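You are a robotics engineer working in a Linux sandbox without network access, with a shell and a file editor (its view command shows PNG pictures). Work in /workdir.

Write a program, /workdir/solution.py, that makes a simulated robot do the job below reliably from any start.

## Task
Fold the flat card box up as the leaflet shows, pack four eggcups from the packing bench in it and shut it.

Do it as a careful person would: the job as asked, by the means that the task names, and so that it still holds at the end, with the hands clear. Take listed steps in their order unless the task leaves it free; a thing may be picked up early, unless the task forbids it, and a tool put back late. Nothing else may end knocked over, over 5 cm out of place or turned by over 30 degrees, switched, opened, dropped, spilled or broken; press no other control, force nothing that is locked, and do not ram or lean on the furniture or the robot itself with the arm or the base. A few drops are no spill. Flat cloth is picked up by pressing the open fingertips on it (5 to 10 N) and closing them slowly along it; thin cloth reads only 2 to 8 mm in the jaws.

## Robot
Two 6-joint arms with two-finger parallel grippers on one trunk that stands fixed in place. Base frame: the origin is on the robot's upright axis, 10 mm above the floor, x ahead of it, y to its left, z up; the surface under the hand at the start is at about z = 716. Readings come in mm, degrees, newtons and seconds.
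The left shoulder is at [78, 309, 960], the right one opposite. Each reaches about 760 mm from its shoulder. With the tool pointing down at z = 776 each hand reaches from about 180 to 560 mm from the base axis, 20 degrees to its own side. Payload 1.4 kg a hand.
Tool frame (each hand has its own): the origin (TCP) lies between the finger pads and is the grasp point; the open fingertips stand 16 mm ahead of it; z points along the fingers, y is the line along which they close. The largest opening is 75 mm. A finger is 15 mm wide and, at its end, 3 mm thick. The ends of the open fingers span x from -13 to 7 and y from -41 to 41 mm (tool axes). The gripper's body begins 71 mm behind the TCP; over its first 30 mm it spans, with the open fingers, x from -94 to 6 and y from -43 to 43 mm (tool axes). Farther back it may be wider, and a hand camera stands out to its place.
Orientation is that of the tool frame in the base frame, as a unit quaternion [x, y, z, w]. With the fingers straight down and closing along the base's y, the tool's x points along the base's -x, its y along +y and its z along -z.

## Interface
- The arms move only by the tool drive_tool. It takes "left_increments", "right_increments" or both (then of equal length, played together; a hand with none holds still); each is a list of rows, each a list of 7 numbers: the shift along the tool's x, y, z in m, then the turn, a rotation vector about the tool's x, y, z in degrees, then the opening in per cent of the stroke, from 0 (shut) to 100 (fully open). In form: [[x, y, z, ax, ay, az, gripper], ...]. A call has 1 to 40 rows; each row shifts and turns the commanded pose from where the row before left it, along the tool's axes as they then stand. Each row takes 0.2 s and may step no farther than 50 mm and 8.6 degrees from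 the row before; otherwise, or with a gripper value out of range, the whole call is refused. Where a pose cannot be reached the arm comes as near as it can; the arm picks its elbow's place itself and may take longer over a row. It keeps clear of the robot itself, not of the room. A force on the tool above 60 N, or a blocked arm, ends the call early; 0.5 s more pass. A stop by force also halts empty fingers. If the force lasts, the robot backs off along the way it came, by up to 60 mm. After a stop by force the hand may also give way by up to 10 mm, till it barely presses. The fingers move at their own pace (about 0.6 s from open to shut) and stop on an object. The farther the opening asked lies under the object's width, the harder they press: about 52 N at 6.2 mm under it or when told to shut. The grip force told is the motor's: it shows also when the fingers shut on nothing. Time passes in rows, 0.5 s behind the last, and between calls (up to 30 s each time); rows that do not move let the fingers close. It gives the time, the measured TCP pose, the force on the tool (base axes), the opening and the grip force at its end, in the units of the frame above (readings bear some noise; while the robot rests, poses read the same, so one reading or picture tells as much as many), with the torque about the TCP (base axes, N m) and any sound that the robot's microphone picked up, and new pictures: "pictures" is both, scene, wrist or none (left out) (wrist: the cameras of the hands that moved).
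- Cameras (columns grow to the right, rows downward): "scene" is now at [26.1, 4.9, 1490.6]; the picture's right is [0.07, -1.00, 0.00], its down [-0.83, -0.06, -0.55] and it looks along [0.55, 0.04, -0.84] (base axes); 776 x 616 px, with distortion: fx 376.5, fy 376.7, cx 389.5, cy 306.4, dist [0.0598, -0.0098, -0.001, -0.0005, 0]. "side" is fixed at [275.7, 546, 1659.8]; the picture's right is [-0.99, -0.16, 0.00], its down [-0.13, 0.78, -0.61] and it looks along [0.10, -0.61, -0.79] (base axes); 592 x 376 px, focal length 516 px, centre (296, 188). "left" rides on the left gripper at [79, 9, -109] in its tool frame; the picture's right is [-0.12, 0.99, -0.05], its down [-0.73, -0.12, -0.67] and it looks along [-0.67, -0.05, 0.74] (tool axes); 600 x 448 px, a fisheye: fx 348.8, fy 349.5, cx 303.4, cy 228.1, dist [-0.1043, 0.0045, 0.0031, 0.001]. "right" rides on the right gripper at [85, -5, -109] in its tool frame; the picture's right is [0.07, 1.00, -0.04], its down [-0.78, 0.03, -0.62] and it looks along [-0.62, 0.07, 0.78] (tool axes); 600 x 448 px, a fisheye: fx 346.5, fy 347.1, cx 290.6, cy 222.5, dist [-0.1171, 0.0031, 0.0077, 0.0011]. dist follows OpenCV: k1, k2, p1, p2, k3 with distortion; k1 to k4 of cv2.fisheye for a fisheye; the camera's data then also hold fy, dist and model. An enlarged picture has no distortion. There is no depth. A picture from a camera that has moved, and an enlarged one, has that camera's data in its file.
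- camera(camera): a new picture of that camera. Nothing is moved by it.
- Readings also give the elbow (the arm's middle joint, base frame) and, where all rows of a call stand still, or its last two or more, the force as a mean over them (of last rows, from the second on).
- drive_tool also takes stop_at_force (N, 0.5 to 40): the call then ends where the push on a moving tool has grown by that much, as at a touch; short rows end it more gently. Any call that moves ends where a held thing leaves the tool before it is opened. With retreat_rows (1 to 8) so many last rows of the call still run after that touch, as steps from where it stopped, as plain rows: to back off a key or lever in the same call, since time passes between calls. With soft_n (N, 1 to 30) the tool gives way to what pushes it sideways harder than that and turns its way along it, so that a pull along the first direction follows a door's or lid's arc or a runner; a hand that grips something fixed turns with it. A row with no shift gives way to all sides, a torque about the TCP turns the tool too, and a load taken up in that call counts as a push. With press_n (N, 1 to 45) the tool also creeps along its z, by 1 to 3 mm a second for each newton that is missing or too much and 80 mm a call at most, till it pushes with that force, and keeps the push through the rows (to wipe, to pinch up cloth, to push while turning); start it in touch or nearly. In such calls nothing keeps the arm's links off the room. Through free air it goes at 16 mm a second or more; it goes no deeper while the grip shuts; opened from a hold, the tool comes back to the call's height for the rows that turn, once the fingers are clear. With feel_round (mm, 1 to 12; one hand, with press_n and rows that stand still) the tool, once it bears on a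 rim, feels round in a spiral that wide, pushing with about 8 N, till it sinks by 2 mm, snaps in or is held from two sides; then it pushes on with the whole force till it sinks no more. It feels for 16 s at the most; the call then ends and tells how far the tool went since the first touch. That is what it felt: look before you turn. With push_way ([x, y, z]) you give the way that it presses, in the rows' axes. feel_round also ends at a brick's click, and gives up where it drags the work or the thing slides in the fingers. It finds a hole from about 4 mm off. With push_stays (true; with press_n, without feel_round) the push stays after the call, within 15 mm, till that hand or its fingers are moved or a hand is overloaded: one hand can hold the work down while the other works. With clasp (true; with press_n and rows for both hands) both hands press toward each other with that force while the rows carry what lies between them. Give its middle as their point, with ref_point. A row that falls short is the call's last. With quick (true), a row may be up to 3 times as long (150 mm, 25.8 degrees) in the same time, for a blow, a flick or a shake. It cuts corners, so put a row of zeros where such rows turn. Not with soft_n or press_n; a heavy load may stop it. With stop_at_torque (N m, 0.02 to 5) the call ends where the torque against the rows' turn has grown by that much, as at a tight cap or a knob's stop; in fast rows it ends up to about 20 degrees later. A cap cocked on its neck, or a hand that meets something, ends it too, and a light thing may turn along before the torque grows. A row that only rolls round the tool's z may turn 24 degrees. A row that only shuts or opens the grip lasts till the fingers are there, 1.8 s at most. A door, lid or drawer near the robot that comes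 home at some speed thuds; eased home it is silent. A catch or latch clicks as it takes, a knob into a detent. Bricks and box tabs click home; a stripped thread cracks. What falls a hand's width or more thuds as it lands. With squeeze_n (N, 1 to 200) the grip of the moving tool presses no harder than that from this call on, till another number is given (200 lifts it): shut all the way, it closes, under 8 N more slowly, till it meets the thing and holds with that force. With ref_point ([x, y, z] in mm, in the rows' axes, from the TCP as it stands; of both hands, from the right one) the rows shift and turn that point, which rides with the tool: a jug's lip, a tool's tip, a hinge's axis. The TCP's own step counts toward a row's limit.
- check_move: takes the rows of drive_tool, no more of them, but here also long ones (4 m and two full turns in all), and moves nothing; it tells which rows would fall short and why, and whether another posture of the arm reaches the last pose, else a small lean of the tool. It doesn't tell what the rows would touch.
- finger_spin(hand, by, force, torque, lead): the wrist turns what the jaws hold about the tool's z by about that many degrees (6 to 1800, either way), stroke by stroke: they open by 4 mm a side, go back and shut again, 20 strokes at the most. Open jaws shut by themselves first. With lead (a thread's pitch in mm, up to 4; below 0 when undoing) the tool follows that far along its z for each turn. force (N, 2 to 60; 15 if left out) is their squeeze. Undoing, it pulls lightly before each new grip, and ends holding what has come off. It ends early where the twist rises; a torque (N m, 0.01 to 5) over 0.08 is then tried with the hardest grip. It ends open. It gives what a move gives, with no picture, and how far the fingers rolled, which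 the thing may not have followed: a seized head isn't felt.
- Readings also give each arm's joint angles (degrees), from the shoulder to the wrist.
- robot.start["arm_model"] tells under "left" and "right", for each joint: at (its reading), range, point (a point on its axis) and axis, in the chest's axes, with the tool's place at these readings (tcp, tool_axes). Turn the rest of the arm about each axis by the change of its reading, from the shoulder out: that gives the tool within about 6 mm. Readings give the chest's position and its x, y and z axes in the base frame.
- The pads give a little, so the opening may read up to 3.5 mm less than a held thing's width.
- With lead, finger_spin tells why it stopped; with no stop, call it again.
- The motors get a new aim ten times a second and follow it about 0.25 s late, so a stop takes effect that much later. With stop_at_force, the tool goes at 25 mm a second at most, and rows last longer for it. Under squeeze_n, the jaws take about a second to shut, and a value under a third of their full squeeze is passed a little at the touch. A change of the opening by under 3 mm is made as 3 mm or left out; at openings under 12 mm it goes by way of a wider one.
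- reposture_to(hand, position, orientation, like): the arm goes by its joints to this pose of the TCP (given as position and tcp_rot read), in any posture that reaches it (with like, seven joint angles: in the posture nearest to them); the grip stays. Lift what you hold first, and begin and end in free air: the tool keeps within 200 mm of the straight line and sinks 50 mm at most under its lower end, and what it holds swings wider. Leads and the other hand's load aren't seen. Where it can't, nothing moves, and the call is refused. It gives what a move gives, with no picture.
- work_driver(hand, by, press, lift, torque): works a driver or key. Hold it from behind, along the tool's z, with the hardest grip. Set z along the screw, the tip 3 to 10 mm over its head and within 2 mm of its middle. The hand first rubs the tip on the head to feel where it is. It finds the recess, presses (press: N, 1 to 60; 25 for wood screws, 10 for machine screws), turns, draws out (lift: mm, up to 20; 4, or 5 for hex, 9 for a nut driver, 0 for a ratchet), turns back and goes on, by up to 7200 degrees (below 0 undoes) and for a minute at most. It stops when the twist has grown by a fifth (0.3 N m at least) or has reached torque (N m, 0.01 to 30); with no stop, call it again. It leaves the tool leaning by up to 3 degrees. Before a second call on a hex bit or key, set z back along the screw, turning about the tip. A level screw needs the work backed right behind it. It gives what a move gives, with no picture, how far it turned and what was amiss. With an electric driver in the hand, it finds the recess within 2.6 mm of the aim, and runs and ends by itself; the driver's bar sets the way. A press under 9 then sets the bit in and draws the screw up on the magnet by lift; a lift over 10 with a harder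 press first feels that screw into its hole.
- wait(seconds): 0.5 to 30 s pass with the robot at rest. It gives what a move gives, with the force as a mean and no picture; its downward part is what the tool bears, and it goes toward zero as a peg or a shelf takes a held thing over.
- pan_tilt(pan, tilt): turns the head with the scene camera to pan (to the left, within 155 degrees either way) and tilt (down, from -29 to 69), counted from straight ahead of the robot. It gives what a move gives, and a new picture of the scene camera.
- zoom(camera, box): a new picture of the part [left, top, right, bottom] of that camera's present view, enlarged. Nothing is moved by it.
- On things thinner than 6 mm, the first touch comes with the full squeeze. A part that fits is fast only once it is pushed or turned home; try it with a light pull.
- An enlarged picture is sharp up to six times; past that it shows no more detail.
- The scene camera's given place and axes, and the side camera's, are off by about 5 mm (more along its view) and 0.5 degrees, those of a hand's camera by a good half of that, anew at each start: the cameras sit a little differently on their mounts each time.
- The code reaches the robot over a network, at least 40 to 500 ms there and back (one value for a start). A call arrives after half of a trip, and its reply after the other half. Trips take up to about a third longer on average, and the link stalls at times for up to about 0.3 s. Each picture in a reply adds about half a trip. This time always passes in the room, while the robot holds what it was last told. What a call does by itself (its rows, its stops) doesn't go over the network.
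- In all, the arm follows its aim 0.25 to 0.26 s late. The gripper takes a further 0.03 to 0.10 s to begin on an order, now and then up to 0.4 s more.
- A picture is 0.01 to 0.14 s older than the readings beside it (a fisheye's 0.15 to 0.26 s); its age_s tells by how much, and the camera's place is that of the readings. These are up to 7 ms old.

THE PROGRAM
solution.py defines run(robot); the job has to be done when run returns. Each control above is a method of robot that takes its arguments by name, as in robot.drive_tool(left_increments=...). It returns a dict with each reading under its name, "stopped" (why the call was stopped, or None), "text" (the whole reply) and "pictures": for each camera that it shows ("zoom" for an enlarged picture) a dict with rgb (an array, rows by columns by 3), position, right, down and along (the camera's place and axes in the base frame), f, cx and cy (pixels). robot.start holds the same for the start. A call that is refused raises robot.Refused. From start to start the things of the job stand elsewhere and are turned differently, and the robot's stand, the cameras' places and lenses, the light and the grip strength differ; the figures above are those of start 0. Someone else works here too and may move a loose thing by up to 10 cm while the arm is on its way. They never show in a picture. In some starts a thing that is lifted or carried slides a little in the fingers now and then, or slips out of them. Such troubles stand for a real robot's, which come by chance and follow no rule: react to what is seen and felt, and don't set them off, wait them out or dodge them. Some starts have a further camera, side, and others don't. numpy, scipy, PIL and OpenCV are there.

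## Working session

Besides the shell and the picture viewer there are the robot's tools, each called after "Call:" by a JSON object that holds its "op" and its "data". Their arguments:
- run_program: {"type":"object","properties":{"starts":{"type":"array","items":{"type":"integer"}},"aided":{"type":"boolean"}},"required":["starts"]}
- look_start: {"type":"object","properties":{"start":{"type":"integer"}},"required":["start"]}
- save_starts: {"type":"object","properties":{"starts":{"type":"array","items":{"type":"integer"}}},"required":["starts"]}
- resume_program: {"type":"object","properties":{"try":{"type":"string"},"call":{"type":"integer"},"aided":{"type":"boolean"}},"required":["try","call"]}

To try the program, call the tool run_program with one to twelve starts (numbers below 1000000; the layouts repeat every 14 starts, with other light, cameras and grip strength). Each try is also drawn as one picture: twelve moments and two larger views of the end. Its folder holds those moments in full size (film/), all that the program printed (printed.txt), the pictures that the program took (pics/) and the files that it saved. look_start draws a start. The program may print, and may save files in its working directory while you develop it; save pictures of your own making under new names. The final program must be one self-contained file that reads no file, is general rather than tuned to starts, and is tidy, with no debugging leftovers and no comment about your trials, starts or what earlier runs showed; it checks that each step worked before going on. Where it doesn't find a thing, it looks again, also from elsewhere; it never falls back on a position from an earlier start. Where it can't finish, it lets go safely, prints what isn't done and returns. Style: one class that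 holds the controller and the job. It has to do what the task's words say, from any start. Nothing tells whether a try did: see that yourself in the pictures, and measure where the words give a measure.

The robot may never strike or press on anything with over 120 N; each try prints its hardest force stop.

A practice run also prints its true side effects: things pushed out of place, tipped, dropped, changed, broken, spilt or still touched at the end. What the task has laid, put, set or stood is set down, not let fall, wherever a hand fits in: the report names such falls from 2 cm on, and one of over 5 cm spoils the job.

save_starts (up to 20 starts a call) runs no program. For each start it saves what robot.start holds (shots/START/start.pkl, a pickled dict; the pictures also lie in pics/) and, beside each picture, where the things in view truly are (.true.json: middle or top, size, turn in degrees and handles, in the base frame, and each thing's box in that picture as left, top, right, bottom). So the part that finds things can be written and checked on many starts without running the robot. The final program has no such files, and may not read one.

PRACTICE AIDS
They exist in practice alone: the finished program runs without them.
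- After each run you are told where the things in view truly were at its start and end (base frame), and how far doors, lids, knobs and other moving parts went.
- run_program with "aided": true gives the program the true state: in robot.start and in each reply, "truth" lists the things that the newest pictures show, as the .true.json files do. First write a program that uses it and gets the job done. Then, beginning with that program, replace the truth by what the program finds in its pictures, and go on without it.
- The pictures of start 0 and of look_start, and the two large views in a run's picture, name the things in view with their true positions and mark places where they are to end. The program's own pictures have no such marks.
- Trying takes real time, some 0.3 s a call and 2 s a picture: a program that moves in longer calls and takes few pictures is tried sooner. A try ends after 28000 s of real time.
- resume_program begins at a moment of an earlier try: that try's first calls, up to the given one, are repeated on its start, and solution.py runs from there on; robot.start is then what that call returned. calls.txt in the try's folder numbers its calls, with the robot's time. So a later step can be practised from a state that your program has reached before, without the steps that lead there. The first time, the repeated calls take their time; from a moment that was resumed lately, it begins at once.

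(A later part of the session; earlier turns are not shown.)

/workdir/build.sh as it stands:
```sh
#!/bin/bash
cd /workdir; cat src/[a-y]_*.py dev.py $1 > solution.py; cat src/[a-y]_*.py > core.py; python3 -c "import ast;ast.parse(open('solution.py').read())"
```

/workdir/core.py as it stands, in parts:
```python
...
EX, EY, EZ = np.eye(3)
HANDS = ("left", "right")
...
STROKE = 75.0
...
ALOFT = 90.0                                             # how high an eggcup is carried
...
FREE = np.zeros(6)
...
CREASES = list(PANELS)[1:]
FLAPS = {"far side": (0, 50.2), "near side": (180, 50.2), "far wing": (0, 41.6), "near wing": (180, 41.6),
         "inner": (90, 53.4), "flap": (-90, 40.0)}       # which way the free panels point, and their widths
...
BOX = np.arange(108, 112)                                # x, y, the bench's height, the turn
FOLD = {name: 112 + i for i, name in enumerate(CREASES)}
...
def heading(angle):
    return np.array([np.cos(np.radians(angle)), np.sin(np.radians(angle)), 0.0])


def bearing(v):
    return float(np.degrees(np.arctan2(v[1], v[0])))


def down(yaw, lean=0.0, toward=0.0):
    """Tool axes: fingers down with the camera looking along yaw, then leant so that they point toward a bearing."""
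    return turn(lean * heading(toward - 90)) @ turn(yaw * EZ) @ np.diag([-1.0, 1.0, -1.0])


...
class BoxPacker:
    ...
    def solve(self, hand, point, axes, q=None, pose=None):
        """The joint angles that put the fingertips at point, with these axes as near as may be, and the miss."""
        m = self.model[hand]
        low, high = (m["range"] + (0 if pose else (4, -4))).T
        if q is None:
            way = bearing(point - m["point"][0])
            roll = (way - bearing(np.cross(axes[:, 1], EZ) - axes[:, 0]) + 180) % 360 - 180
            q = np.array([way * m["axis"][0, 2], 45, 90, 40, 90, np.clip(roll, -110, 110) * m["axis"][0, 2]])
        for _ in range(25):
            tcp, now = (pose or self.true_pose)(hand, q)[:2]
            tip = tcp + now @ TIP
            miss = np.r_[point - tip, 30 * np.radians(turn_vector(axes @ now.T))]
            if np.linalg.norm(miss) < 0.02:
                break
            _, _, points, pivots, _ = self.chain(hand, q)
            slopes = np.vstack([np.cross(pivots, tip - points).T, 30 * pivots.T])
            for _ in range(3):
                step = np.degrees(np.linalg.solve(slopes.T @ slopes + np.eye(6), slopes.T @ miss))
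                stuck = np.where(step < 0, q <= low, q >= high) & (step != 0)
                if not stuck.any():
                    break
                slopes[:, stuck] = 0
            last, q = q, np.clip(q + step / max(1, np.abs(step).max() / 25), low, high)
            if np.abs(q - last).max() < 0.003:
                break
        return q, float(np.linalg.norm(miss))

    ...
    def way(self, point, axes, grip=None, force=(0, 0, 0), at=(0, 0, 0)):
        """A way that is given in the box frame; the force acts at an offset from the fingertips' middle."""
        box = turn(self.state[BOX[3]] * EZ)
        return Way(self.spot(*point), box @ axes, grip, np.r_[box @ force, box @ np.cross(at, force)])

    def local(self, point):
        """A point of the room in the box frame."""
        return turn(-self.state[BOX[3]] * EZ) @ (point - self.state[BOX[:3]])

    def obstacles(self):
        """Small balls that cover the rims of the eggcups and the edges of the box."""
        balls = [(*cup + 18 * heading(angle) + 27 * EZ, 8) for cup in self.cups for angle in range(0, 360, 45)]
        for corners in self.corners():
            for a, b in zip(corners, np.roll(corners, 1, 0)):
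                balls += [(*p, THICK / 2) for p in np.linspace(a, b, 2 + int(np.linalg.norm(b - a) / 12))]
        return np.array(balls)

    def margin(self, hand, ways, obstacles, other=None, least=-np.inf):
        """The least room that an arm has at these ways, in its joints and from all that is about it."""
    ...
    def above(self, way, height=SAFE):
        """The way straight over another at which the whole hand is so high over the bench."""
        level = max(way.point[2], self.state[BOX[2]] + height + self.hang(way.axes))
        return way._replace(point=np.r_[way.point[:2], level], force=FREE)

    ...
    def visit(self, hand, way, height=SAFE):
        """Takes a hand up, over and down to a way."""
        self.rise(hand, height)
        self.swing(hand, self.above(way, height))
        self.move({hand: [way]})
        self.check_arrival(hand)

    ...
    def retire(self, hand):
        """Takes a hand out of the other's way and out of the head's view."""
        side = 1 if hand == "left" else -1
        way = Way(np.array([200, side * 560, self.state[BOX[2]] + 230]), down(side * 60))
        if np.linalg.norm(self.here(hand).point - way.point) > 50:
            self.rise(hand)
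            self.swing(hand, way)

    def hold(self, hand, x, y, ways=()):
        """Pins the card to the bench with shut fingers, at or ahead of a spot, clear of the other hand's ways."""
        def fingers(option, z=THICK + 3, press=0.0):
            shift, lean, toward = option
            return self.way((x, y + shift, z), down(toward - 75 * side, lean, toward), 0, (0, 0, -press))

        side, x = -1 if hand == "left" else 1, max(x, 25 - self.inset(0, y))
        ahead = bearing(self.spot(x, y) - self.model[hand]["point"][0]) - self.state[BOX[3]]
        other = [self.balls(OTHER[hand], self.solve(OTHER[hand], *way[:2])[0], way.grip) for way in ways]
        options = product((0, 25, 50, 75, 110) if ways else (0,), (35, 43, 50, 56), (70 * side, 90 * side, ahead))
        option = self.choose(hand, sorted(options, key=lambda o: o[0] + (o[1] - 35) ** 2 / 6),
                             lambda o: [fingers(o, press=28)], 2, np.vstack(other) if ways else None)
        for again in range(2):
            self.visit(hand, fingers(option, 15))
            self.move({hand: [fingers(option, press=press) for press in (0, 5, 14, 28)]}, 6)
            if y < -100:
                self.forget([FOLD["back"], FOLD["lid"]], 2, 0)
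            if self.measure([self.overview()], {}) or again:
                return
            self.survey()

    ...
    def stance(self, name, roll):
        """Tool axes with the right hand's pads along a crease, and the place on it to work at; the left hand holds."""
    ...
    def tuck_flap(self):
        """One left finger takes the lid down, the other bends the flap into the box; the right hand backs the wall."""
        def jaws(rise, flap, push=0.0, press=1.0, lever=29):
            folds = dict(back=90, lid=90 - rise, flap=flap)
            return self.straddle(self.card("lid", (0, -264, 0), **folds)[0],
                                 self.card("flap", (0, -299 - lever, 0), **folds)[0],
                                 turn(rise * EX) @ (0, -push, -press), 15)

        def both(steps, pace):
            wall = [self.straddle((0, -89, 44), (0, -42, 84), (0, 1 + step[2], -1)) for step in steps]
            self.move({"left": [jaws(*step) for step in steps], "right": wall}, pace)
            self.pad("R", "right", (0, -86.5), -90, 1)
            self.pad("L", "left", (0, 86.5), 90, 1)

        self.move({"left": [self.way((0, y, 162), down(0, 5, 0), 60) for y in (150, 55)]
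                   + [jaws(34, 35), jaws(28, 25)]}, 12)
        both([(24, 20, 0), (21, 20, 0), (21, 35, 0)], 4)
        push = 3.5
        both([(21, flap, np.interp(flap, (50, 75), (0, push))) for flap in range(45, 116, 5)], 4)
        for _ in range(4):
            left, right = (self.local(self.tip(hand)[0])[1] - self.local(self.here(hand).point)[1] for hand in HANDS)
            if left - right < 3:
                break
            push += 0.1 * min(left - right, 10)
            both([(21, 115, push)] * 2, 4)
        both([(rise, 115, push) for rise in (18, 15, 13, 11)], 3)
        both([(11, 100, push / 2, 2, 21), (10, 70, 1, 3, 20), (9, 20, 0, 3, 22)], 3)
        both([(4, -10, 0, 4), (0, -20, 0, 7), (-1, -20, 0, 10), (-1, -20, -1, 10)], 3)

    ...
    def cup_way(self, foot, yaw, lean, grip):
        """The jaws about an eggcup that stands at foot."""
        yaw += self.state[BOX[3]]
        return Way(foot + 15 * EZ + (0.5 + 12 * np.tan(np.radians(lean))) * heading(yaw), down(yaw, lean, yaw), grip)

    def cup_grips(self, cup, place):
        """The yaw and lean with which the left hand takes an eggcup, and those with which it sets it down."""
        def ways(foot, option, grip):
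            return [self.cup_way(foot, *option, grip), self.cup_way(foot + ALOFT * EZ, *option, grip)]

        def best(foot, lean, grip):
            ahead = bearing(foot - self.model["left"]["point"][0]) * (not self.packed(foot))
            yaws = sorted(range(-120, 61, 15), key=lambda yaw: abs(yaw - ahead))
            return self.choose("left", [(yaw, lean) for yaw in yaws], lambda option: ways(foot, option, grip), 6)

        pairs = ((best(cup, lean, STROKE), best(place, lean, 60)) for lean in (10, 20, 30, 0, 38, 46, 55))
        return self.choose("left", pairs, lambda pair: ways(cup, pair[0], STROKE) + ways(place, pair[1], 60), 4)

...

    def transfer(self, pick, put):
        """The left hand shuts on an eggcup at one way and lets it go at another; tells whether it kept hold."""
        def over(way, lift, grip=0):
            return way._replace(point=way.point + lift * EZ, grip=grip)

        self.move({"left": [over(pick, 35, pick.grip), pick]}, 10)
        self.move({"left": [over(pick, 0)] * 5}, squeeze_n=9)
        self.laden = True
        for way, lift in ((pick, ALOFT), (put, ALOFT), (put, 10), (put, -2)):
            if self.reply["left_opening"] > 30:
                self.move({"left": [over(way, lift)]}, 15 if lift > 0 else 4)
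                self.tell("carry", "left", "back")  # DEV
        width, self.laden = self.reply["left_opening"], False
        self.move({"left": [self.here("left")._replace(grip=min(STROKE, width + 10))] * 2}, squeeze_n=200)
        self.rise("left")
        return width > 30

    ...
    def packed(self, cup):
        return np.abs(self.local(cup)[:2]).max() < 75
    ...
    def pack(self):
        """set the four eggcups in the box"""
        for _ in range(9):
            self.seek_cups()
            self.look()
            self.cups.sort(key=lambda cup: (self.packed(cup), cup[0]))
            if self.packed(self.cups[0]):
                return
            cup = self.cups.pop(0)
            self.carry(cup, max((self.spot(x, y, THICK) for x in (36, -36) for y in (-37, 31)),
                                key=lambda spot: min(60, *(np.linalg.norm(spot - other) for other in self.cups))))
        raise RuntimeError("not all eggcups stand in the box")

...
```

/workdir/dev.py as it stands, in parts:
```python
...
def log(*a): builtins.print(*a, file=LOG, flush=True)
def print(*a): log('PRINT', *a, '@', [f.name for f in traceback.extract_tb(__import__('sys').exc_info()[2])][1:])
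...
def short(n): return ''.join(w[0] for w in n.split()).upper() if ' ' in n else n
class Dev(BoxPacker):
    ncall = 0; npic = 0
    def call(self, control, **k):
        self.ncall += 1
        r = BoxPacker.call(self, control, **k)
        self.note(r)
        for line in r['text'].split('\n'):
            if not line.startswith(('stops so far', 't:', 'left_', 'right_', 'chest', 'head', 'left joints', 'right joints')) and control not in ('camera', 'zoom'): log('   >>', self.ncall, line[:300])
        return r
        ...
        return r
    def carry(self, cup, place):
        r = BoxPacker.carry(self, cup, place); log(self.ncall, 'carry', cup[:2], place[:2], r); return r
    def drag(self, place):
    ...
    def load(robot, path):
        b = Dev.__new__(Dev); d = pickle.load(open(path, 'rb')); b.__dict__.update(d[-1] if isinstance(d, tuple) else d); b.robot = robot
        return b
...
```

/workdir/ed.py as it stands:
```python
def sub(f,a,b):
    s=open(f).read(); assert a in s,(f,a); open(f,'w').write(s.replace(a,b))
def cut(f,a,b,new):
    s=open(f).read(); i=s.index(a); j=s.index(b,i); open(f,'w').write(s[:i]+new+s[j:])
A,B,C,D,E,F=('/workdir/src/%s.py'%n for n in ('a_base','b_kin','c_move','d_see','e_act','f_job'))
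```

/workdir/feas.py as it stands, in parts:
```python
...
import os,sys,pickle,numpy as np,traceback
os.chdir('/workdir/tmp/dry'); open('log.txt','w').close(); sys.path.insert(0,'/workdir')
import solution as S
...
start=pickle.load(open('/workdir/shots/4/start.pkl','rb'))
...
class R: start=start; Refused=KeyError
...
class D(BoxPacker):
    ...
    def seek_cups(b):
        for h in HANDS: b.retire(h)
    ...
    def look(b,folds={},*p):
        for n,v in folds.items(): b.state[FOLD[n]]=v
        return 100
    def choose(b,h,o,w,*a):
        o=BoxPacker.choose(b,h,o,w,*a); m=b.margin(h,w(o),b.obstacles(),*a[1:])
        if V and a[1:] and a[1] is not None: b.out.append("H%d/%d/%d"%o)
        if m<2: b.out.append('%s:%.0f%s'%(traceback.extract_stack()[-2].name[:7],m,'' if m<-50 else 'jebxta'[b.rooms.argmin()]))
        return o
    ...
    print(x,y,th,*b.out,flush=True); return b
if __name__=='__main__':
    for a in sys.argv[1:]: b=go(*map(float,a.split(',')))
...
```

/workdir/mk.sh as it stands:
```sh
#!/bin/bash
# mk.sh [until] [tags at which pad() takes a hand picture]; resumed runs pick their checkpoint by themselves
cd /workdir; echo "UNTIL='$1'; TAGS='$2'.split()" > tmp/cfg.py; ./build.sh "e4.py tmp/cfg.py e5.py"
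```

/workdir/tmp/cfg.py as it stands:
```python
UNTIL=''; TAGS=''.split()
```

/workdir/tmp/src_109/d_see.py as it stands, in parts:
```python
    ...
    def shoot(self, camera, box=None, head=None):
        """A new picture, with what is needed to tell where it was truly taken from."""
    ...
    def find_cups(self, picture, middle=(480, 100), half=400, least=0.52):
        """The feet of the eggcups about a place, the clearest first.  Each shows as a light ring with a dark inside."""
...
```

```bash
cd /workdir && ./mk.sh >/dev/null; cat > tmp/w1.py <<'EOF'
import os,sys
os.environ['V']='1'
sys.path.insert(0,'/workdir')
from feas import *
from multiprocessing import Pool
class D2(D):
    def choose(b,h,o,w,*a):
        o=D.choose(b,h,o,w,*a)
        if traceback.extract_stack()[-2].name=='stance':
            m=b.margin(h,w(o),b.obstacles(),*a[1:]); b.out.append('S%s:%.0f%s'%(o,m,'jebxta'[b.rooms.argmin()]))
        return o
def one(a):
    x,y,th=a
    b=D2(R); b.out=[]; b.state[BOX]=(x,y,722,th); b.home=np.array([x,y,th]); b.edges=[(heading(7),200)]
    for h in HANDS: b.retire(h)
    for n in ('far side','near side','far wing','near wing','flap','inner'): b.state[FOLD[n]]=20
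    for n in ('far side','near side'):
        b.stance(n,0); b.force={h:FREE for h in HANDS}; b.state[FOLD[n]]=90
    for n in CREASES: b.state[FOLD[n]]={'back':5,'lid':0,'flap':20,'far wing':20,'near wing':20}.get(n,90)
    for n in ('far wing','near wing','flap'):
        b.stance(n,0); b.force={h:FREE for h in HANDS}; b.state[FOLD[n]]=95
    return a,b.out
if __name__=='__main__':
    with Pool(8) as p:
        for a,o in p.map(one,[(x,y,t) for x in (360,370,382,398,412) for y in (-22,-5,12) for t in (-6,0,6)]): print(a,*[s.replace(' ','') for s in o])
EOF
nproc; time ./py tmp/w1.py
```

```text
2
(360, -22, -6) S(0,30,-15):24x H50/35/-90 S(0,30,-15):14t H50/35/-70 S(0,30,-15):17x H110/35/-90 S(0,30,10):8t H50/35/-70 S(0,20,10):15t H25/35/-90
(360, -22, 0) S(0,30,-15):24x H75/35/-90 S(0,30,-15):15t H50/35/-70 S(0,30,-15):17x H50/35/-90 choose:-0t hold:AIM26 S(0,30,-15):19j H25/35/-70 S(0,30,-15):11t H0/43/-90
(360, -22, 6) S(0,30,-15):24x H110/35/-90 choose:-6t hold:AIM14 S(0,30,-15):15t H50/35/-90 S(0,30,-15):16x H25/35/-90 choose:1a S(0,30,-15):16j H25/35/-70 S(0,30,-15):23t H0/43/-90
(360, -5, -6) S(0,30,-15):24x H50/35/-90 S(0,30,-15):14t H50/35/-70 S(0,30,-15):17x H110/35/-90 S(0,30,10):8t H110/35/-70 S(0,20,10):15t H25/35/-90
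(360, -5, 0) S(0,30,-15):24x H50/43/-90 S(0,30,-15):15t H50/35/-70 S(0,30,-15):17x H110/35/-90 choose:-1t hold:AIM24 S(0,30,-15):18j H25/35/-70 S(0,30,-15):11t H0/43/-90
(360, -5, 6) S(0,30,-15):24x H110/56/-90 choose:-4t hold:AIM18 S(0,30,-15):15t H50/35/-90 S(0,30,-15):17x H25/35/-90 choose:0t S(0,30,-15):21j H25/35/-70 S(0,30,-15):23t H0/43/-90
(360, 12, -6) S(0,30,-15):24x H50/35/-90 S(0,30,-15):14t H50/35/-70 S(0,30,-15):17x H110/35/-90 S(0,30,10):9t H110/35/-70 S(0,20,10):15t H25/35/-90
(360, 12, 0) S(0,30,-15):24x H50/35/-90 S(0,30,-15):15t H50/35/-70 S(0,30,-15):17x H110/35/-90 choose:-1t hold:AIM25 S(0,30,-15):18j H25/35/-70 S(0,30,-15):11t H0/43/-90
(360, 12, 6) S(0,30,-15):23x H110/56/-90 choose:-1t hold:AIM24 S(0,30,-15):15t H50/35/-90 S(0,30,-15):17x H25/35/-90 choose:-0t S(0,30,-15):24x H25/35/-70 S(0,30,-15):24t H0/43/-90
(370, -22, -6) S(0,30,-15):24x H50/35/-90 S(0,30,-15):18t H25/43/-70 S(0,30,-15):17x H50/35/-90 S(0,30,-15):11t H25/35/-70 S(0,30,10):12t H0/43/-90
(370, -22, 0) S(0,30,-15):24x H50/35/-90 S(0,30,-15):19t H50/35/-70 S(0,30,-15):17x H50/35/-90 S(0,30,-15):21j H25/35/-70 S(0,30,-15):16t H0/43/-90
(370, -22, 6) S(0,30,-15):24x H110/35/-90 choose:-1t hold:AIM24 S(0,30,-15):19t H50/35/-90 S(0,30,-15):16x H25/35/-90 S(0,30,-15):16j H0/43/-60 S(0,30,-15):26x H0/43/-90
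(370, -5, -6) S(0,30,-15):24x H50/35/-90 S(0,30,-15):18t H25/43/-70 S(0,30,-15):17x H50/35/-90 S(0,30,-15):11j H25/35/-70 S(0,30,10):12t H0/43/-90
(370, -5, 0) S(0,30,-15):24x H50/35/-90 S(0,30,-15):19t H50/35/-70 S(0,30,-15):17x H50/35/-90 S(0,30,-15):21j H25/35/-70 S(0,30,-15):16t H0/43/-90
(370, -5, 6) S(0,30,-15):23x H110/35/-90 choose:0t hold:AIM27 S(0,30,-15):19t H50/35/-90 S(0,30,-15):17x H25/35/-90 S(0,30,-15):21j H0/43/-59 S(0,30,-15):26x H0/43/-90
(370, 12, -6) S(0,30,-15):24x H50/35/-90 S(0,30,-15):18t H25/43/-70 S(0,30,-15):17x H50/35/-90 S(0,30,-15):11j H25/35/-70 S(0,30,10):12t H0/43/-90
(370, 12, 0) S(0,30,-15):24x H50/35/-90 S(0,30,-15):19t H50/35/-70 S(0,30,-15):17x H110/35/-90 S(0,30,-15):21j H25/35/-70 S(0,30,-15):16t H0/43/-90
(370, 12, 6) S(0,30,-15):22e H110/56/-90 S(0,30,-15):19t H50/35/-90 S(0,30,-15):17x H50/35/-90 S(0,30,-15):24x H0/43/-58 S(0,30,-15):26x H0/43/-90
(382, -22, -6) S(0,30,-15):24x H50/35/-90 S(0,30,-15):22x H25/43/-70 S(0,30,-15):17x H25/35/-90 S(0,30,-15):16j H25/35/-70 S(0,30,10):18t H0/43/-90
(382, -22, 0) S(0,30,-15):24x H50/35/-90 S(0,30,-15):23x H50/35/-70 S(0,30,-15):17x H25/35/-90 S(0,30,-15):24x H0/43/-55 S(0,30,-15):21t H0/43/-90
(382, -22, 6) S(0,30,-15):23e H75/35/-90 S(0,30,-15):22x H50/35/-70 S(0,30,-15):16x H25/35/-90 S(0,30,-15):16j H0/43/-59 S(0,30,-15):26x H0/43/-70
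(382, -5, -6) S(0,30,-15):24x H50/35/-90 S(0,30,-15):22x H25/43/-70 S(0,30,-15):17x H25/35/-90 S(0,30,-15):16j H25/35/-70 S(0,30,10):17t H0/43/-90
(382, -5, 0) S(0,30,-15):23x H50/35/-90 S(0,30,-15):23x H50/35/-70 S(0,30,-15):17x H25/35/-90 S(0,30,-15):24x H0/43/-54 S(0,30,-15):20t H0/43/-90
(382, -5, 6) S(0,30,-15):22e H75/35/-90 S(0,30,-15):22x H50/35/-70 S(0,30,-15):17x H25/35/-90 S(0,30,-15):21j H0/43/-59 S(0,30,-15):26x H0/43/-70
(382, 12, -6) S(0,30,-15):24x H50/35/-90 S(0,30,-15):22x H25/43/-70 S(0,30,-15):17x H25/35/-90 S(0,30,-15):15j H25/35/-70 S(0,30,10):17t H0/43/-90
(382, 12, 0) S(0,30,-15):23e H50/35/-90 S(0,30,-15):23x H25/43/-70 S(0,30,-15):17x H25/35/-90 S(0,30,-15):24x H25/35/-70 S(0,30,-15):20t H0/43/-90
(382, 12, 6) S(0,30,-15):19e H50/43/-90 S(0,30,-15):22x H50/35/-70 S(0,30,-15):17x H25/35/-90 S(0,30,-15):24x H0/43/-58 S(0,30,-15):26x H0/43/-70
(398, -22, -6) S(0,30,-15):24x H50/35/-70 S(0,30,-15):24x H25/43/-70 S(0,30,-15):17x H25/35/-90 S(0,30,-15):21j H25/35/-70 S(0,30,-15):14t H0/43/-70
(398, -22, 0) S(0,30,-15):23e H50/35/-90 S(0,30,-15):24x H25/43/-70 S(0,30,-15):17x H25/35/-90 S(0,30,-15):24x H0/43/-54 S(0,30,-15):25x H0/43/-70
(398, -22, 6) S(0,30,-15):19e H50/35/-90 S(0,30,-15):24x H50/35/-70 S(0,30,-15):16x H25/35/-70 S(0,30,-15):16j H0/43/-58 S(0,30,-15):26x H0/43/-70
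(398, -5, -6) S(0,30,-15):23x H50/35/-70 S(0,30,-15):24x H25/43/-70 S(0,30,-15):17x H25/35/-90 S(0,30,-15):20j H25/35/-70 S(0,30,-15):14t H0/43/-90
(398, -5, 0) S(0,30,-15):22e H50/35/-90 S(0,30,-15):24x H25/43/-70 S(0,30,-15):17x H25/35/-90 S(0,30,-15):25x H0/43/-53 S(0,30,-15):25x H0/43/-70
(398, -5, 6) S(0,30,-15):17e H50/35/-90 S(0,30,-15):24x H50/35/-70 S(0,30,-15):17x H25/35/-70 S(0,30,-15):21j H0/43/-57 S(0,30,-15):26x H0/43/-70
(398, 12, -6) S(0,30,-15):23e H50/35/-70 S(0,30,-15):24x H25/43/-70 S(0,30,-15):17x H25/35/-90 S(0,30,-15):20j H25/35/-70 S(0,30,-15):14t H0/43/-90
(398, 12, 0) S(0,30,-15):19e H50/35/-90 S(0,30,-15):24x H25/43/-70 S(0,30,-15):17x H25/35/-90 S(0,30,-15):25x H0/43/-52 S(0,30,-15):25x H0/43/-70
(398, 12, 6) S(0,30,-15):13e H50/35/-90 S(0,30,-15):24x H50/35/-70 S(0,30,-15):17x H25/35/-70 S(0,30,-15):24j H0/43/-56 S(0,30,-15):26x H0/43/-70
(412, -22, -6) S(0,30,-15):23e H25/43/-70 S(0,30,-15):24x H25/43/-70 S(0,30,-15):17x H25/35/-70 S(0,30,-15):24j H25/35/-70 S(0,30,-15):20t H0/43/-70
(412, -22, 0) S(0,30,-15):19e H50/35/-70 S(0,30,-15):24x H25/43/-70 S(0,30,-15):17x H25/35/-70 S(0,30,-15):24x H0/43/-53 S(0,30,-15):26x H0/43/-70
(412, -22, 6) S(0,30,-15):14e H50/35/-90 S(0,30,-15):24x H25/43/-70 S(0,30,-15):16x H25/35/-70 S(0,30,-15):17j H0/43/-57 S(0,30,-15):27x H0/43/-70
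(412, -5, -6) S(0,30,-15):22e H25/43/-70 S(0,30,-15):24x H25/43/-70 S(0,30,-15):17x H25/35/-90 S(0,30,-15):23j H25/35/-70 S(0,30,-15):20t H0/43/-70
(412, -5, 0) S(0,30,-15):17e H50/35/-70 S(0,30,-15):24x H25/43/-70 S(0,30,-15):17x H25/35/-70 S(0,30,-15):26x H0/43/-52 S(0,30,-15):26x H0/43/-70
(412, -5, 6) S(0,30,-15):10e H50/35/-90 S(0,30,-15):24x H25/43/-70 S(0,30,-15):16x H25/35/-70 S(0,30,-15):21j H0/43/-56 S(0,30,-15):27x H0/43/-70
(412, 12, -6) S(0,30,-15):20e H25/43/-70 S(0,30,-15):24x H25/43/-70 S(0,30,-15):17x H25/35/-90 S(0,30,-15):23j H25/35/-70 S(0,30,-15):20t H0/43/-70
(412, 12, 0) S(0,30,-15):14e H50/35/-70 S(0,30,-15):24x H25/43/-70 S(0,30,-15):17x H25/35/-70 S(0,30,-15):26x H25/35/-70 S(0,30,-15):26x H0/43/-70
(412, 12, 6) S(0,30,-35):10e H25/43/-90 S(0,30,-15):24x H25/43/-70 S(0,30,-15):17x H25/35/-70 S(0,30,-15):23j H0/43/-55 S(0,30,-15):27x H0/43/-70
real	0m46.009s
user	1m27.184s
sys	0m3.079s
```

```bash
cd /workdir && cat > tmp/w2.py <<'EOF'
import os,sys,glob
os.environ['V']='1'
sys.path.insert(0,'/workdir')
from feas import *
class D2(D):
    def choose(b,h,o,w,*a):
        o=list(o); who=traceback.extract_stack()[-2].name
        if who=='hold' and os.environ.get('ALL'):
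            for k in o[:30]:
                m=b.margin(h,w(k),b.obstacles(),*a[1:]); print(np.round(k),round(m,1),b.rooms.round())
        o=D.choose(b,h,o,w,*a)
        if who=='stance':
            m=b.margin(h,w(o),b.obstacles(),*a[1:]); b.out.append('S%s:%.0f%s'%(o,m,'jebxta'[b.rooms.argmin()]))
        return o
    def survey(b): pass
if __name__=='__main__':
  for f in sys.argv[2:]:
    d=pickle.load(open('/workdir/'+f,'rb')); b=D2.__new__(D2); b.__dict__.update(d[-1] if isinstance(d,tuple) else d); b.robot=R; b.out=[]
    b.force={h:FREE for h in HANDS}
    for n in sys.argv[1].split(','):
        b.stance(n,0); b.force={h:FREE for h in HANDS}
    print(f[5:17],b.state[BOX].round(),*[s.replace(' ','') for s in b.out])
EOF
ALL=1 ./py tmp/w2.py "far wing" runs/110_start196/ck_fold_back.pkl;  ./py tmp/w2.py "far wing,near wing" runs/1{08,10}_*/ck_fold_back.pkl
```

```text
[  0  35 -70] -17.0 [ 65.  38.  28.  14. -17.  -3.]
[  0  35 -90] -12.5 [ 57.  29.  28.  24.  -0. -12.]
[  0.  35. -54.] -24.8 [ 46.  42.  28.  17. -25.  -2.]
[  0  43 -70] -19.7 [ 63.  44.  25.   1. -20.   3.]
[  0  43 -90] -6.3 [62. 34. 25. 11. -2. -5.]
[  0.  43. -54.] -25.0 [ 46.  48.  25.   4. -25.   5.]
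[ 25  35 -70] -16.8 [ 67.  42.  28.   4. -17.   8.]
[ 25  35 -90] -2.9 [64. 33. 28. 15. -0.  0.]
[ 25.  35. -54.] -24.8 [ 48.  46.  28.   3. -25.   8.]
[ 25  43 -70] -19.9 [ 65.  47.  25.  -4. -20.  15.]
[ 25  43 -90] -2.7 [63. 38. 25.  6. -2.  8.]
[ 25.  43. -54.] -25.1 [ 48.  51.  25.  -8. -25.  15.]
[  0  50 -70] -22.1 [ 62.  47.  23.  -8. -22.   9.]
[  0  50 -90] -5.2 [58. 38. 23.  2. -4.  2.]
[  0.  50. -54.] -25.1 [ 45.  51.  23.  -8. -25.  11.]
[ 50  35 -70] -16.9 [ 69.  45.  28.   3. -17.  20.]
[ 50  35 -90] -0.7 [68. 37. 28.  8. -0. 12.]
[ 50.  35. -54.] -24.9 [ 50.  50.  28.  -1. -25.  19.]
[ 50  43 -70] -20.0 [ 68.  50.  25.  -1. -20.  27.]
[ 50  43 -90] -2.6 [61. 41. 25.  4. -2. 20.]
[ 50.  43. -54.] -25.0 [ 50.  54.  25.  -6. -25.  27.]
[ 25  50 -70] -22.2 [ 60.  50.  23.  -4. -22.  22.]
[ 25  50 -90] -6.4 [56. 41. 23. -4. -4. 14.]
[ 25.  50. -54.] -25.2 [ 47.  55.  23. -13. -25.  22.]
[  0  56 -70] -23.9 [ 49.  50.  19.  -9. -24.  13.]
[  0  56 -90] -8.3 [53. 40. 19. -6. -5.  8.]
[  0.  56. -54.] -25.4 [ 40.  53.  19. -16. -25.  13.]
[ 75  35 -70] -17.0 [ 72.  49.  28.   3. -17.  32.]
[ 75  35 -90] -0.7 [67. 40. 28.  6.  0. 24.]
[ 75.  35. -54.] -25.0 [ 53.  53.  28.   2. -25.  32.]
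110_start196 [383.   2. 723.  -6.] S(0,30,-15):20x H110/35/-90
108_start161 [404.  -3. 733.  -1.] S(0,30,-15):17x H25/35/-70 S(0,30,-15):13a H0/43/-51
108_start182 [399.  -4. 720.  -1.] S(0,30,-15):19x H25/43/-90 S(0,30,-35):15a H0/35/-70
108_start183 [419. -16. 728.   1.] S(0,30,-15):17x H0/35/-70 S(0,30,-35):14a H0/35/-70
108_start184 [408.   6. 726.  -0.] S(0,30,-15):16x H25/43/-90 S(0,30,-15):8a H25/35/-70
108_start185 [393. -16. 725.  -2.] S(0,30,-15):20x H25/35/-90 S(0,30,-35):15a H0/35/-70
108_start186 [388. -20. 720.  -0.] S(0,30,-15):20x H25/35/-90 S(0,30,-15):8a H0/43/-54
108_start187 [377.  -9. 719.  -5.] S(0,30,-15):21x H25/35/-90 S(0,30,-35):14a H0/35/-70
108_start188 [398.  -6. 722.   0.] S(0,30,-15):19x H25/35/-90 S(0,30,-35):11a H0/35/-70
108_start189 [390. -20. 731.   2.] S(0,30,-15):17j H25/35/-90 S(0,30,-35):11j H0/35/-70
108_start190 [391.  -8. 731.   1.] S(0,30,-15):20x H50/35/-90 S(0,30,-15):12a H25/35/-70
108_start191 [411.  -3. 731.  -0.] S(0,30,-15):19x H25/35/-70 S(0,30,-15):13a H0/43/-52
108_start192 [402.  -1. 735.  -2.] S(0,30,-15):20x H25/43/-90 S(0,30,-15):10a H25/35/-70
110_start193 [397.  -1. 734.   0.] S(0,30,-15):18x H25/35/-90 S(0,30,-35):14a H0/35/-70
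110_start196 [383.   2. 723.  -6.] S(0,30,-15):20x H110/35/-90 S(0,30,-15):15j H25/35/-70
110_start200 [396.  -4. 719.   0.] S(0,30,-15):20x H25/35/-90 S(0,30,-35):15a H0/35/-70
110_start201 [365. -21. 718.  -0.] S(0,30,-15):19x H25/35/-90 choose:0t S(0,30,-35):13j H0/35/-70
110_start203 [401. -13. 734.  -1.] S(0,30,-15):19x H25/35/-70 S(0,30,-15):12a H0/43/-53
```

```bash
cd /workdir && cat > tmp/ed200.py <<'EOF'
from ed import *
sub(E,'''            shift, lean, toward = option
            return self.way((x, y + shift, z), down(toward - 75 * side, lean, toward), 0, (0, 0, -press))
''','''            aside, shift, lean, toward = option
            return self.way((x + aside, y + shift, z), down(toward - 75 * side, lean, toward), 0, (0, 0, -press))
''')
sub(E,'''        options = product((0, 25, 50, 75, 110) if ways else (0,), (35, 43, 50, 56), (70 * side, 90 * side, ahead))
        option = self.choose(hand, sorted(options, key=lambda o: o[0] + (o[1] - 35) ** 2 / 6),
''','''        shifts = ((0, 15, 30), (0, 25, 45) if y < -100 else (0, 25, 50, 75)) if ways else ((0,), (0,))
        options = product(*shifts, (35, 43, 50, 56), (70 * side, 90 * side, ahead))
        option = self.choose(hand, sorted(options, key=lambda o: 2 * o[0] + o[1] + (o[2] - 35) ** 2 / 6),
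''')
sub(E,"at or ahead of a spot, clear","at or near a spot, clear")
sub('/workdir/feas.py','"H%d/%d/%d"','"H%d/%d/%d/%d"')
EOF
./py tmp/ed200.py && ./mk.sh >/dev/null; sed -i 's/for x in (360,370,382,398,412) for y in (-22,-5,12)/for x in (360,370,382,398) for y in (-22,12)/; s/print(a,\*\[s.replace(.. ..,...) for s in o\])/print(a,*[s for s in o if s[0]!="S"])/' tmp/w1.py; ./py tmp/w1.py | sed 's/S([^ ]* //g'; ./py tmp/w2.py "far wing,near wing" runs/1{08,10}_*/ck_fold_back.pkl | sed 's/S([^ ]* //g'; ./py tmp/w2.py "far side,near side" runs/1{08,10}_*/ck_break_creases.pkl | sed 's/S([^ ]* //g'
```

```text
(360, -22, -6) H0/50/35/-90 H0/50/35/-70 H15/45/35/-90 H0/45/35/-90 H0/25/35/-90
(360, -22, 0) H0/75/35/-90 H0/50/35/-70 H15/45/35/-90 H0/25/35/-70 H0/0/43/-90
(360, -22, 6) H30/50/43/-90 H0/50/35/-90 H15/25/35/-90 H0/25/35/-70 H0/0/43/-90
(360, 12, -6) H0/50/35/-90 H0/50/35/-70 H15/45/35/-90 H0/45/35/-90 H0/25/35/-90
(360, 12, 0) H0/50/35/-90 H0/50/35/-70 H15/45/35/-90 H0/25/35/-70 H0/0/43/-90
(360, 12, 6) H15/75/35/-90 H0/50/35/-90 H15/45/35/-90 H0/25/35/-70 H0/0/43/-90
(370, -22, -6) H0/50/35/-90 H0/25/43/-70 H0/45/35/-90 H0/25/35/-70 H0/0/43/-90
(370, -22, 0) H0/50/35/-90 H0/50/35/-70 H0/45/35/-90 H0/25/35/-70 H0/0/43/-90
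(370, -22, 6) H15/75/35/-90 H0/50/35/-90 H0/25/35/-90 H0/0/43/-60 H0/0/43/-90
(370, 12, -6) H0/50/35/-90 H0/25/43/-70 H0/45/35/-90 H0/25/35/-70 H0/0/43/-90
(370, 12, 0) H0/50/35/-90 H0/50/35/-70 H0/45/35/-90 H0/25/35/-70 H0/0/43/-90
(370, 12, 6) H15/50/43/-90 H0/50/35/-90 H0/45/35/-90 H0/0/43/-58 H0/0/43/-90
(382, -22, -6) H0/50/35/-90 H0/25/43/-70 H0/25/35/-90 H0/25/35/-70 H0/0/43/-90
(382, -22, 0) H0/50/35/-90 H0/50/35/-70 H0/25/35/-90 H0/0/43/-55 H0/0/43/-90
(382, -22, 6) H0/75/35/-90 H0/50/35/-70 H0/25/35/-90 H0/0/43/-59 H0/0/43/-70
(382, 12, -6) H0/50/35/-90 H0/25/43/-70 H0/25/35/-90 H0/25/35/-70 H0/0/43/-90
(382, 12, 0) H0/50/35/-90 H0/25/43/-70 H0/25/35/-90 H0/25/35/-70 H0/0/43/-90
(382, 12, 6) H0/50/43/-90 H0/50/35/-70 H0/25/35/-90 H0/0/43/-58 H0/0/43/-70
(398, -22, -6) H0/50/35/-70 H0/25/43/-70 H0/25/35/-90 H0/25/35/-70 H0/0/43/-70
(398, -22, 0) H0/50/35/-90 H0/25/43/-70 H0/25/35/-90 H0/0/43/-54 H0/0/43/-70
(398, -22, 6) H0/50/35/-90 H0/50/35/-70 H0/25/35/-70 H0/0/43/-58 H0/0/43/-70
(398, 12, -6) H0/50/35/-70 H0/25/43/-70 H0/25/35/-90 H0/25/35/-70 H0/0/43/-90
(398, 12, 0) H0/50/35/-90 H0/25/43/-70 H0/25/35/-90 H0/0/43/-52 H0/0/43/-70
(398, 12, 6) H0/50/35/-90 H0/50/35/-70 H0/25/35/-70 H0/0/43/-56 H0/0/43/-70
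108_start161 [404.  -3. 733.  -1.] H0/25/35/-70 H0/0/43/-51
108_start182 [399.  -4. 720.  -1.] H0/25/43/-90 H0/0/35/-70
108_start183 [419. -16. 728.   1.] H0/0/35/-70 H0/0/35/-70
108_start184 [408.   6. 726.  -0.] H0/25/43/-90 H0/25/35/-70
108_start185 [393. -16. 725.  -2.] H0/25/35/-90 H0/0/35/-70
108_start186 [388. -20. 720.  -0.] H0/25/35/-90 H0/0/43/-54
108_start187 [377.  -9. 719.  -5.] H0/25/35/-90 H0/0/35/-70
108_start188 [398.  -6. 722.   0.] H0/25/35/-90 H0/0/35/-70
108_start189 [390. -20. 731.   2.] H0/25/35/-90 H0/0/35/-70
108_start190 [391.  -8. 731.   1.] H0/45/35/-90 H0/25/35/-70
108_start191 [411.  -3. 731.  -0.] H0/25/35/-70 H0/0/43/-52
108_start192 [402.  -1. 735.  -2.] H0/25/43/-90 H0/25/35/-70
110_start193 [397.  -1. 734.   0.] H0/25/35/-90 H0/0/35/-70
110_start196 [383.   2. 723.  -6.] H15/45/35/-90 H0/25/35/-70
110_start200 [396.  -4. 719.   0.] H0/25/35/-90 H0/0/35/-70
110_start201 [365. -21. 718.  -0.] H15/25/35/-90 H0/0/35/-70
110_start203 [401. -13. 734.  -1.] H0/25/35/-70 H0/0/43/-53
108_start161 [403.   2. 733.  -0.] H0/50/35/-70 H0/25/43/-70
108_start182 [387. -15. 720.   1.] H0/50/43/-90 H0/25/35/-70
108_start183 [393. -10. 728.  -1.] choose:-18a H0/75/50/-90 H0/25/35/-70
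108_start184 [402. -12. 726.  -4.] choose:-21a H0/75/35/-70 H0/25/43/-70
108_start185 [389. -16. 725.  -1.] choose:-17a H0/50/43/-90 H0/25/43/-70
108_start186 [390. -10. 720.   3.] H0/50/35/-90 H0/0/43/-70
108_start187 [381. -13. 719.  -0.] H0/25/43/-90 H0/0/43/-90
108_start188 [387. -11. 722.   1.] H0/50/35/-90 H0/0/43/-90
108_start189 [390. -16. 731.   3.] H0/50/35/-90 H0/0/43/-70
108_start190 [392.  -8. 731.   2.] H0/50/43/-90 H0/50/35/-70
108_start191 [427.  -1. 731.  -1.] H0/0/43/-70 H0/0/35/-70
108_start192 [404.  -4. 735.  -1.] H0/50/43/-90 H0/25/43/-70
110_start193 [408.   2. 734.  -1.] H0/50/35/-70 H0/25/43/-70
110_start196 [396.  -2. 723.   3.] H0/50/43/-90 H0/25/35/-70
110_start200 [384.  -8. 719.   3.] H0/50/35/-90 H0/0/43/-70
110_start201 [370. -19. 718.   3.] H15/50/35/-90 H0/25/35/-90
110_start203 [399. -11. 734.   0.] H0/50/35/-70 H0/25/43/-70
```

```bash
cd /workdir && cat > tmp/w3.py <<'EOF'
import os,sys,glob
sys.path.insert(0,'/workdir')
from feas import *
for f in sorted(glob.glob('/workdir/runs/1[01]*/ck_pack.pkl')):
    d=pickle.load(open(f,'rb')); b=D.__new__(D); b.__dict__.update(d)
    print(f[14:26],*[b.local(c)[:2].round().astype(int) for c in b.cups])
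EOF
./py tmp/w3.py; cat e5.py
```

```text
101_start163 [-33 -38] [-32  31] [ 41 -36] [41 33]
101_start173 [-35 -35] [-32  32] [ 38 -36] [37 32]
101_start174 [-29 -36] [-28  33] [ 41 -37] [42 33]
101_start175 [-31 -40] [-27  29] [ 41 -39] [41 30]
101_start176 [-32 -34] [-32  32] [ 38 -36] [39 31]
101_start177 [-35 -36] [-29  32] [ 38 -35] [39 33]
101_start178 [-34 -32] [-32  35] [ 35 -36] [39 35]
101_start179 [-33 -34] [-32  34] [ 39 -34] [41 32]
101_start180 [-34 -36] [-36  30] [ 37 -37] [37 36]
101_start181 [-31 -36] [-27  31] [ 39 -35] [40 32]
108_start161 [-34 -36] [-32  32] [ 39 -38] [39 31]
108_start182 [-35  34] [-33 -35] [ 36 -32] [38 33]
108_start183 [-33  30] [-33 -38] [ 37 -37] [37 32]
108_start184 [-32 -36] [-32  32] [ 41 -36] [40 33]
108_start185 [-37  33] [-32 -35] [ 40 -34] [37 33]
108_start186 [-31 -36] [-31  31] [ 38 -35] [40 32]
108_start187 [-32 -35] [-32  30] [ 39 -35] [42 33]
108_start188 [-32 -36] [-31  31] [39 32] [ 40 -35]
108_start189 [-31  30] [-33 -38] [40 32] [ 39 -37]
108_start190 [-35 -36] [-32  33] [37 34] [ 43 -38]
108_start191 [-35 -37] [-32  31] [40 33] [ 42 -36]
108_start192 [-32  35] [-29 -32] [ 37 -34] [41 33]
110_start193 [-34 -34] [-32  32] [41 34] [ 41 -32]
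110_start196 [-34 -35] [-33  32] [38 33] [ 38 -34]
110_start200 [-33 -38] [-31  31] [ 40 -34] [40 32]
110_start201 [-37  31] [-36 -37] [ 39 -35] [40 32]
110_start203 [-35 -38] [-34  31] [37 33] [ 39 -37]
STEPS=('get_ready','fetch_blank','gauge_arms','break_creases','raise_sides','tuck_ears','fold_front','fold_back','fold_lid','lift_lid','pack','shut')
def checkpoint(robot):
    import glob
    def far(f):
        r=pickle.load(open(f,'rb'))['reply']
        return abs(r['t']-robot.start['t'])/5+sum(np.abs(np.subtract(r[h+'_position'],robot.start[h+'_position'])).sum() for h in HANDS)
    F=[f for f in sorted(glob.glob('/workdir/runs/*/ck_*.pkl'))[::-1] if f.split('/ck_')[1][:-4] in STEPS]; f=min(F,key=far)
    assert far(f)<40,(f,far(f),F[:3],len(F),{k:v for k,v in robot.start.items() if k=='t' or 'position' in k})
    return f
def main(robot):
    t=time.time(); FROM=checkpoint(robot) if robot.start['t']>5 else None
    b=Dev.load(robot,FROM) if FROM else Dev(robot); S=STEPS[STEPS.index(FROM.split('/ck_')[1][:-4])+1:] if FROM else STEPS
    if FROM: log('from',FROM[14:])
    b.tags=TAGS; b.watch=('front','rim','inner') if TAGS else ()
    for s in S:
        if not b.attempt(getattr(b,s)): log('GAVE UP',s); return
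        b.save(s)
        if s=='get_ready': log('   edges',[(round(bearing(n)),round(d)) for n,d in b.edges],'home',b.home)
        if s==UNTIL: break
```

```bash
cd /workdir && cat > tmp/ed201.py <<'EOF'
from ed import *
cut(E,'    def cup_grips(self','    def transfer(self','''    def cup_grips(self, cup, place, opening):
        """The yaw and lean with which the left hand takes an eggcup, and those with which it sets it down."""
        def ways(foot, option, grip):
            return [self.cup_way(foot, *option, grip), self.cup_way(foot + ALOFT * EZ, *option, grip)]

        def cost(foot, yaw):
            if not self.packed(foot):
                return abs(yaw - bearing(foot - self.model["left"]["point"][0]))
            tips = [foot + 36 * heading(yaw + self.state[BOX[3]] + side) for side in (90, -90)]
            cramp = max(30 - cdist(tips, self.cups).min(), *(np.abs(self.local(tip)[:2]).max() - 72 for tip in tips))
            return abs(yaw) + 20 * max(cramp, 0) * (foot is cup)

        def best(foot, lean, grip):
            yaws = sorted(range(-120, 61, 15), key=lambda yaw: cost(foot, yaw))
            return self.choose("left", [(yaw, lean) for yaw in yaws], lambda option: ways(foot, option, grip), 6)

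        pairs = ((best(cup, lean, opening), best(place, lean, 60)) for lean in (10, 20, 30, 0, 38, 46, 55))
        return self.choose("left", pairs, lambda pair: ways(cup, pair[0], opening) + ways(place, pair[1], 60), 4)

    def carry(self, cup, place):
        """Takes the eggcup that stands at cup and sets it down at place; tells whether it got there."""
        opening = 62 if self.packed(cup) else STROKE
        pick, put = self.cup_grips(cup, place, opening)
        self.visit("left", self.above(self.cup_way(cup, *pick, opening)))
        seen = [foot for foot in self.find_cups(self.shoot("left"), cup, 70, 0.3) if np.linalg.norm(foot - cup) < 25]
        if not seen:
            return False
        return self.transfer(self.cup_way(seen[0], *pick, opening), self.cup_way(place, *put, 0))

''')
sub(F,'''        for _ in range(9):
            self.seek_cups()
            self.look()
            self.cups.sort(key=lambda cup: (self.packed(cup), cup[0]))
            if self.packed(self.cups[0]):
                return
''','''        def clear_of_lid(cup):
            return (np.abs(self.local(cup)[:2] - (2, -7)) < (47, 50)).all()

        for done in [clear_of_lid] * 7 + [self.packed] * 3:
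            self.seek_cups()
            self.look()
            self.cups.sort(key=lambda cup: (done(cup), not self.packed(cup), cup[0]))
            if done(self.cups[0]):
                return
''')
sub(F,'''        for _ in range(3):
            try:
                step()''','''        for _ in range(4):
            try:
                step()''')
sub('/workdir/dev.py','''    def carry(self, cup, place):
''','''    npack = 0
    def carry(self, cup, place):
        if INJECT and self.packed(place) and not self.packed(cup):
            self.npack += 1; g = np.random.default_rng(int(abs(self.robot.start['left_position'][0]) * 10 + self.robot.start['pictures']['scene']['f'] * 100))
            if self.npack == g.integers(1, 5):
                d = np.array([np.sign(self.local(place)[0]) * g.uniform(13, 17), g.uniform(-3, 3), 0]); place = place + d; log('   INJECT', d)
        if self.packed(cup): log('   RESEAT', self.local(cup))
''')
sub('/workdir/dev.py','class Dev(','INJECT = True\nclass Dev(')
EOF
./py tmp/ed201.py && ./mk.sh && ./py feas.py 398,-5,0 && grep -n "def find_cups" -A32 src/d_see.py && cat > tmp/w4.py <<'EOF'
import os,sys,glob
sys.path.insert(0,'/workdir')
from feas import *
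print(R.start['pictures']['scene']['f'])
for f in sorted(glob.glob('/workdir/runs/110*/ck_pack.pkl')):
    d=pickle.load(open(f,'rb')); b=D.__new__(D); b.__dict__.update(d); cups=list(b.cups); o=[]
    for i in range(4):
        for off in ((15,0),(0,15),(13,13)):
            b.cups=cups[:i]+cups[i+1:]; b.out=[]
            c=cups[i]+np.r_[np.sign(b.local(cups[i])[:2])*off,0]
            g=b.cup_grips(c,cups[i],62); o.append('%d/%d>%d'%(*g[0],g[1][0]))
    print(f[14:26],*o)
EOF
./py tmp/w4.py
```

```text
398.0 -5.0 0.0 prise:AIM24 prise:-1t prise:AIM12 view:AIM26 view:AIM25 hold:1x
252:    def find_cups(self, picture, middle=(480, 100), half=400, least=0.52):
253-        """The feet of the eggcups about a place, the clearest first.  Each shows as a light ring with a dark inside."""
254-        def shifted(image, by):
255-            return np.roll(image, -np.round(by[:2]).astype(int), (0, 1))
256-
257-        corner = np.subtract(middle[:2], half)
258-        view = self.bench_map(picture, CUP_HEIGHT, corner, (2 * half, 2 * half), 1.0)
259-        light, rings = np.log(cv2.GaussianBlur(view[..., 1:].mean(2), (0, 0), 1.2) + 20), np.zeros((4, *view.shape[:2]))
260-        for out in map(heading, range(0, 360, 10)):
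261-            ridge = np.clip(light - np.maximum(shifted(light, -6 * out) + 0.05, shifted(light, 5 * out)), -0.05, 0.2)
262-            rings += [shifted(ridge, radius * out) / (36 * 0.2) for radius in (20, 21.5, 23, 24.5)]
263-        score, cups = cv2.GaussianBlur(rings.max(0), (0, 0), 1), []
264-        while score.max() > least:
265-            at = np.unravel_index(score.argmax(), score.shape)
266-            self.scores = getattr(self, "scores", []) + [score.max()]  # DEV
267-            cups.append(np.r_[corner + at, self.state[BOX[2]]])
268-            cv2.circle(score, (int(at[1]), int(at[0])), 40, 0, -1)
269-        self.rest = score.max()  # DEV
270-        return cups
271-
272-    def find_fallen_cup(self, picture, near, half):
273-        """Where an eggcup lies on its side, the bearing of its mouth, and how clearly it shows.
274-
275-        Its glaze is greener than the bench and its foot is redder.
276-        """
277-        corner, eye = near[:2] - half, self.eye(picture)[0] - near
278-        places = corner + np.moveaxis(np.indices((2 * half, 2 * half)), 0, -1)
279-        free = np.all([places @ normal[:2] > offset - over for (normal, offset), over in zip(self.edges, (30, -5))]
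280-                      + [np.linalg.norm(places - cup[:2], axis=2) > 38 for cup in self.cups], 0)
281-        view = np.log(cv2.blur(self.bench_map(picture, CUP_RADIUS, corner, free.shape, 1.0), (3, 3)) + 10)
282-        tints = view[..., ::2] - view[..., 1:2]
283-        red, blue = np.moveaxis(tints - np.median(tints[free], 0), 2, 0) / 0.12
284-        glaze = np.float32(free * np.clip(-red, -1, np.clip(2 - 1.5 * blue, 0, 1)))
350.8
110_start193 0/10>0 60/10>0 45/10>0 0/10>0 -45/10>0 -45/10>0 -45/10>0 -120/10>0 -45/10>0 -90/10>0 -30/30>0 -60/20>0
110_start196 0/10>0 -90/10>0 45/10>0 -15/10>0 -45/10>0 -45/10>0 -60/10>-15 -120/10>-15 -60/10>-15 -60/10>0 -105/20>0 -75/10>0
110_start200 30/10>0 60/10>0 45/10>0 0/10>0 -45/10>0 -45/10>0 0/20>0 30/20>0 -60/20>0 -45/10>0 -120/10>0 -60/10>0
110_start201 -15/10>0 -45/10>0 -45/10>0 15/10>0 45/10>0 45/10>0 -60/10>0 -30/20>0 -75/10>0 -45/10>0 -120/10>0 -60/10>0
110_start203 15/10>0 60/10>0 45/10>0 0/10>0 -45/10>0 -45/10>0 60/10>0 -105/10>0 -60/10>0 0/20>0 -30/20>0 -75/20>0
```

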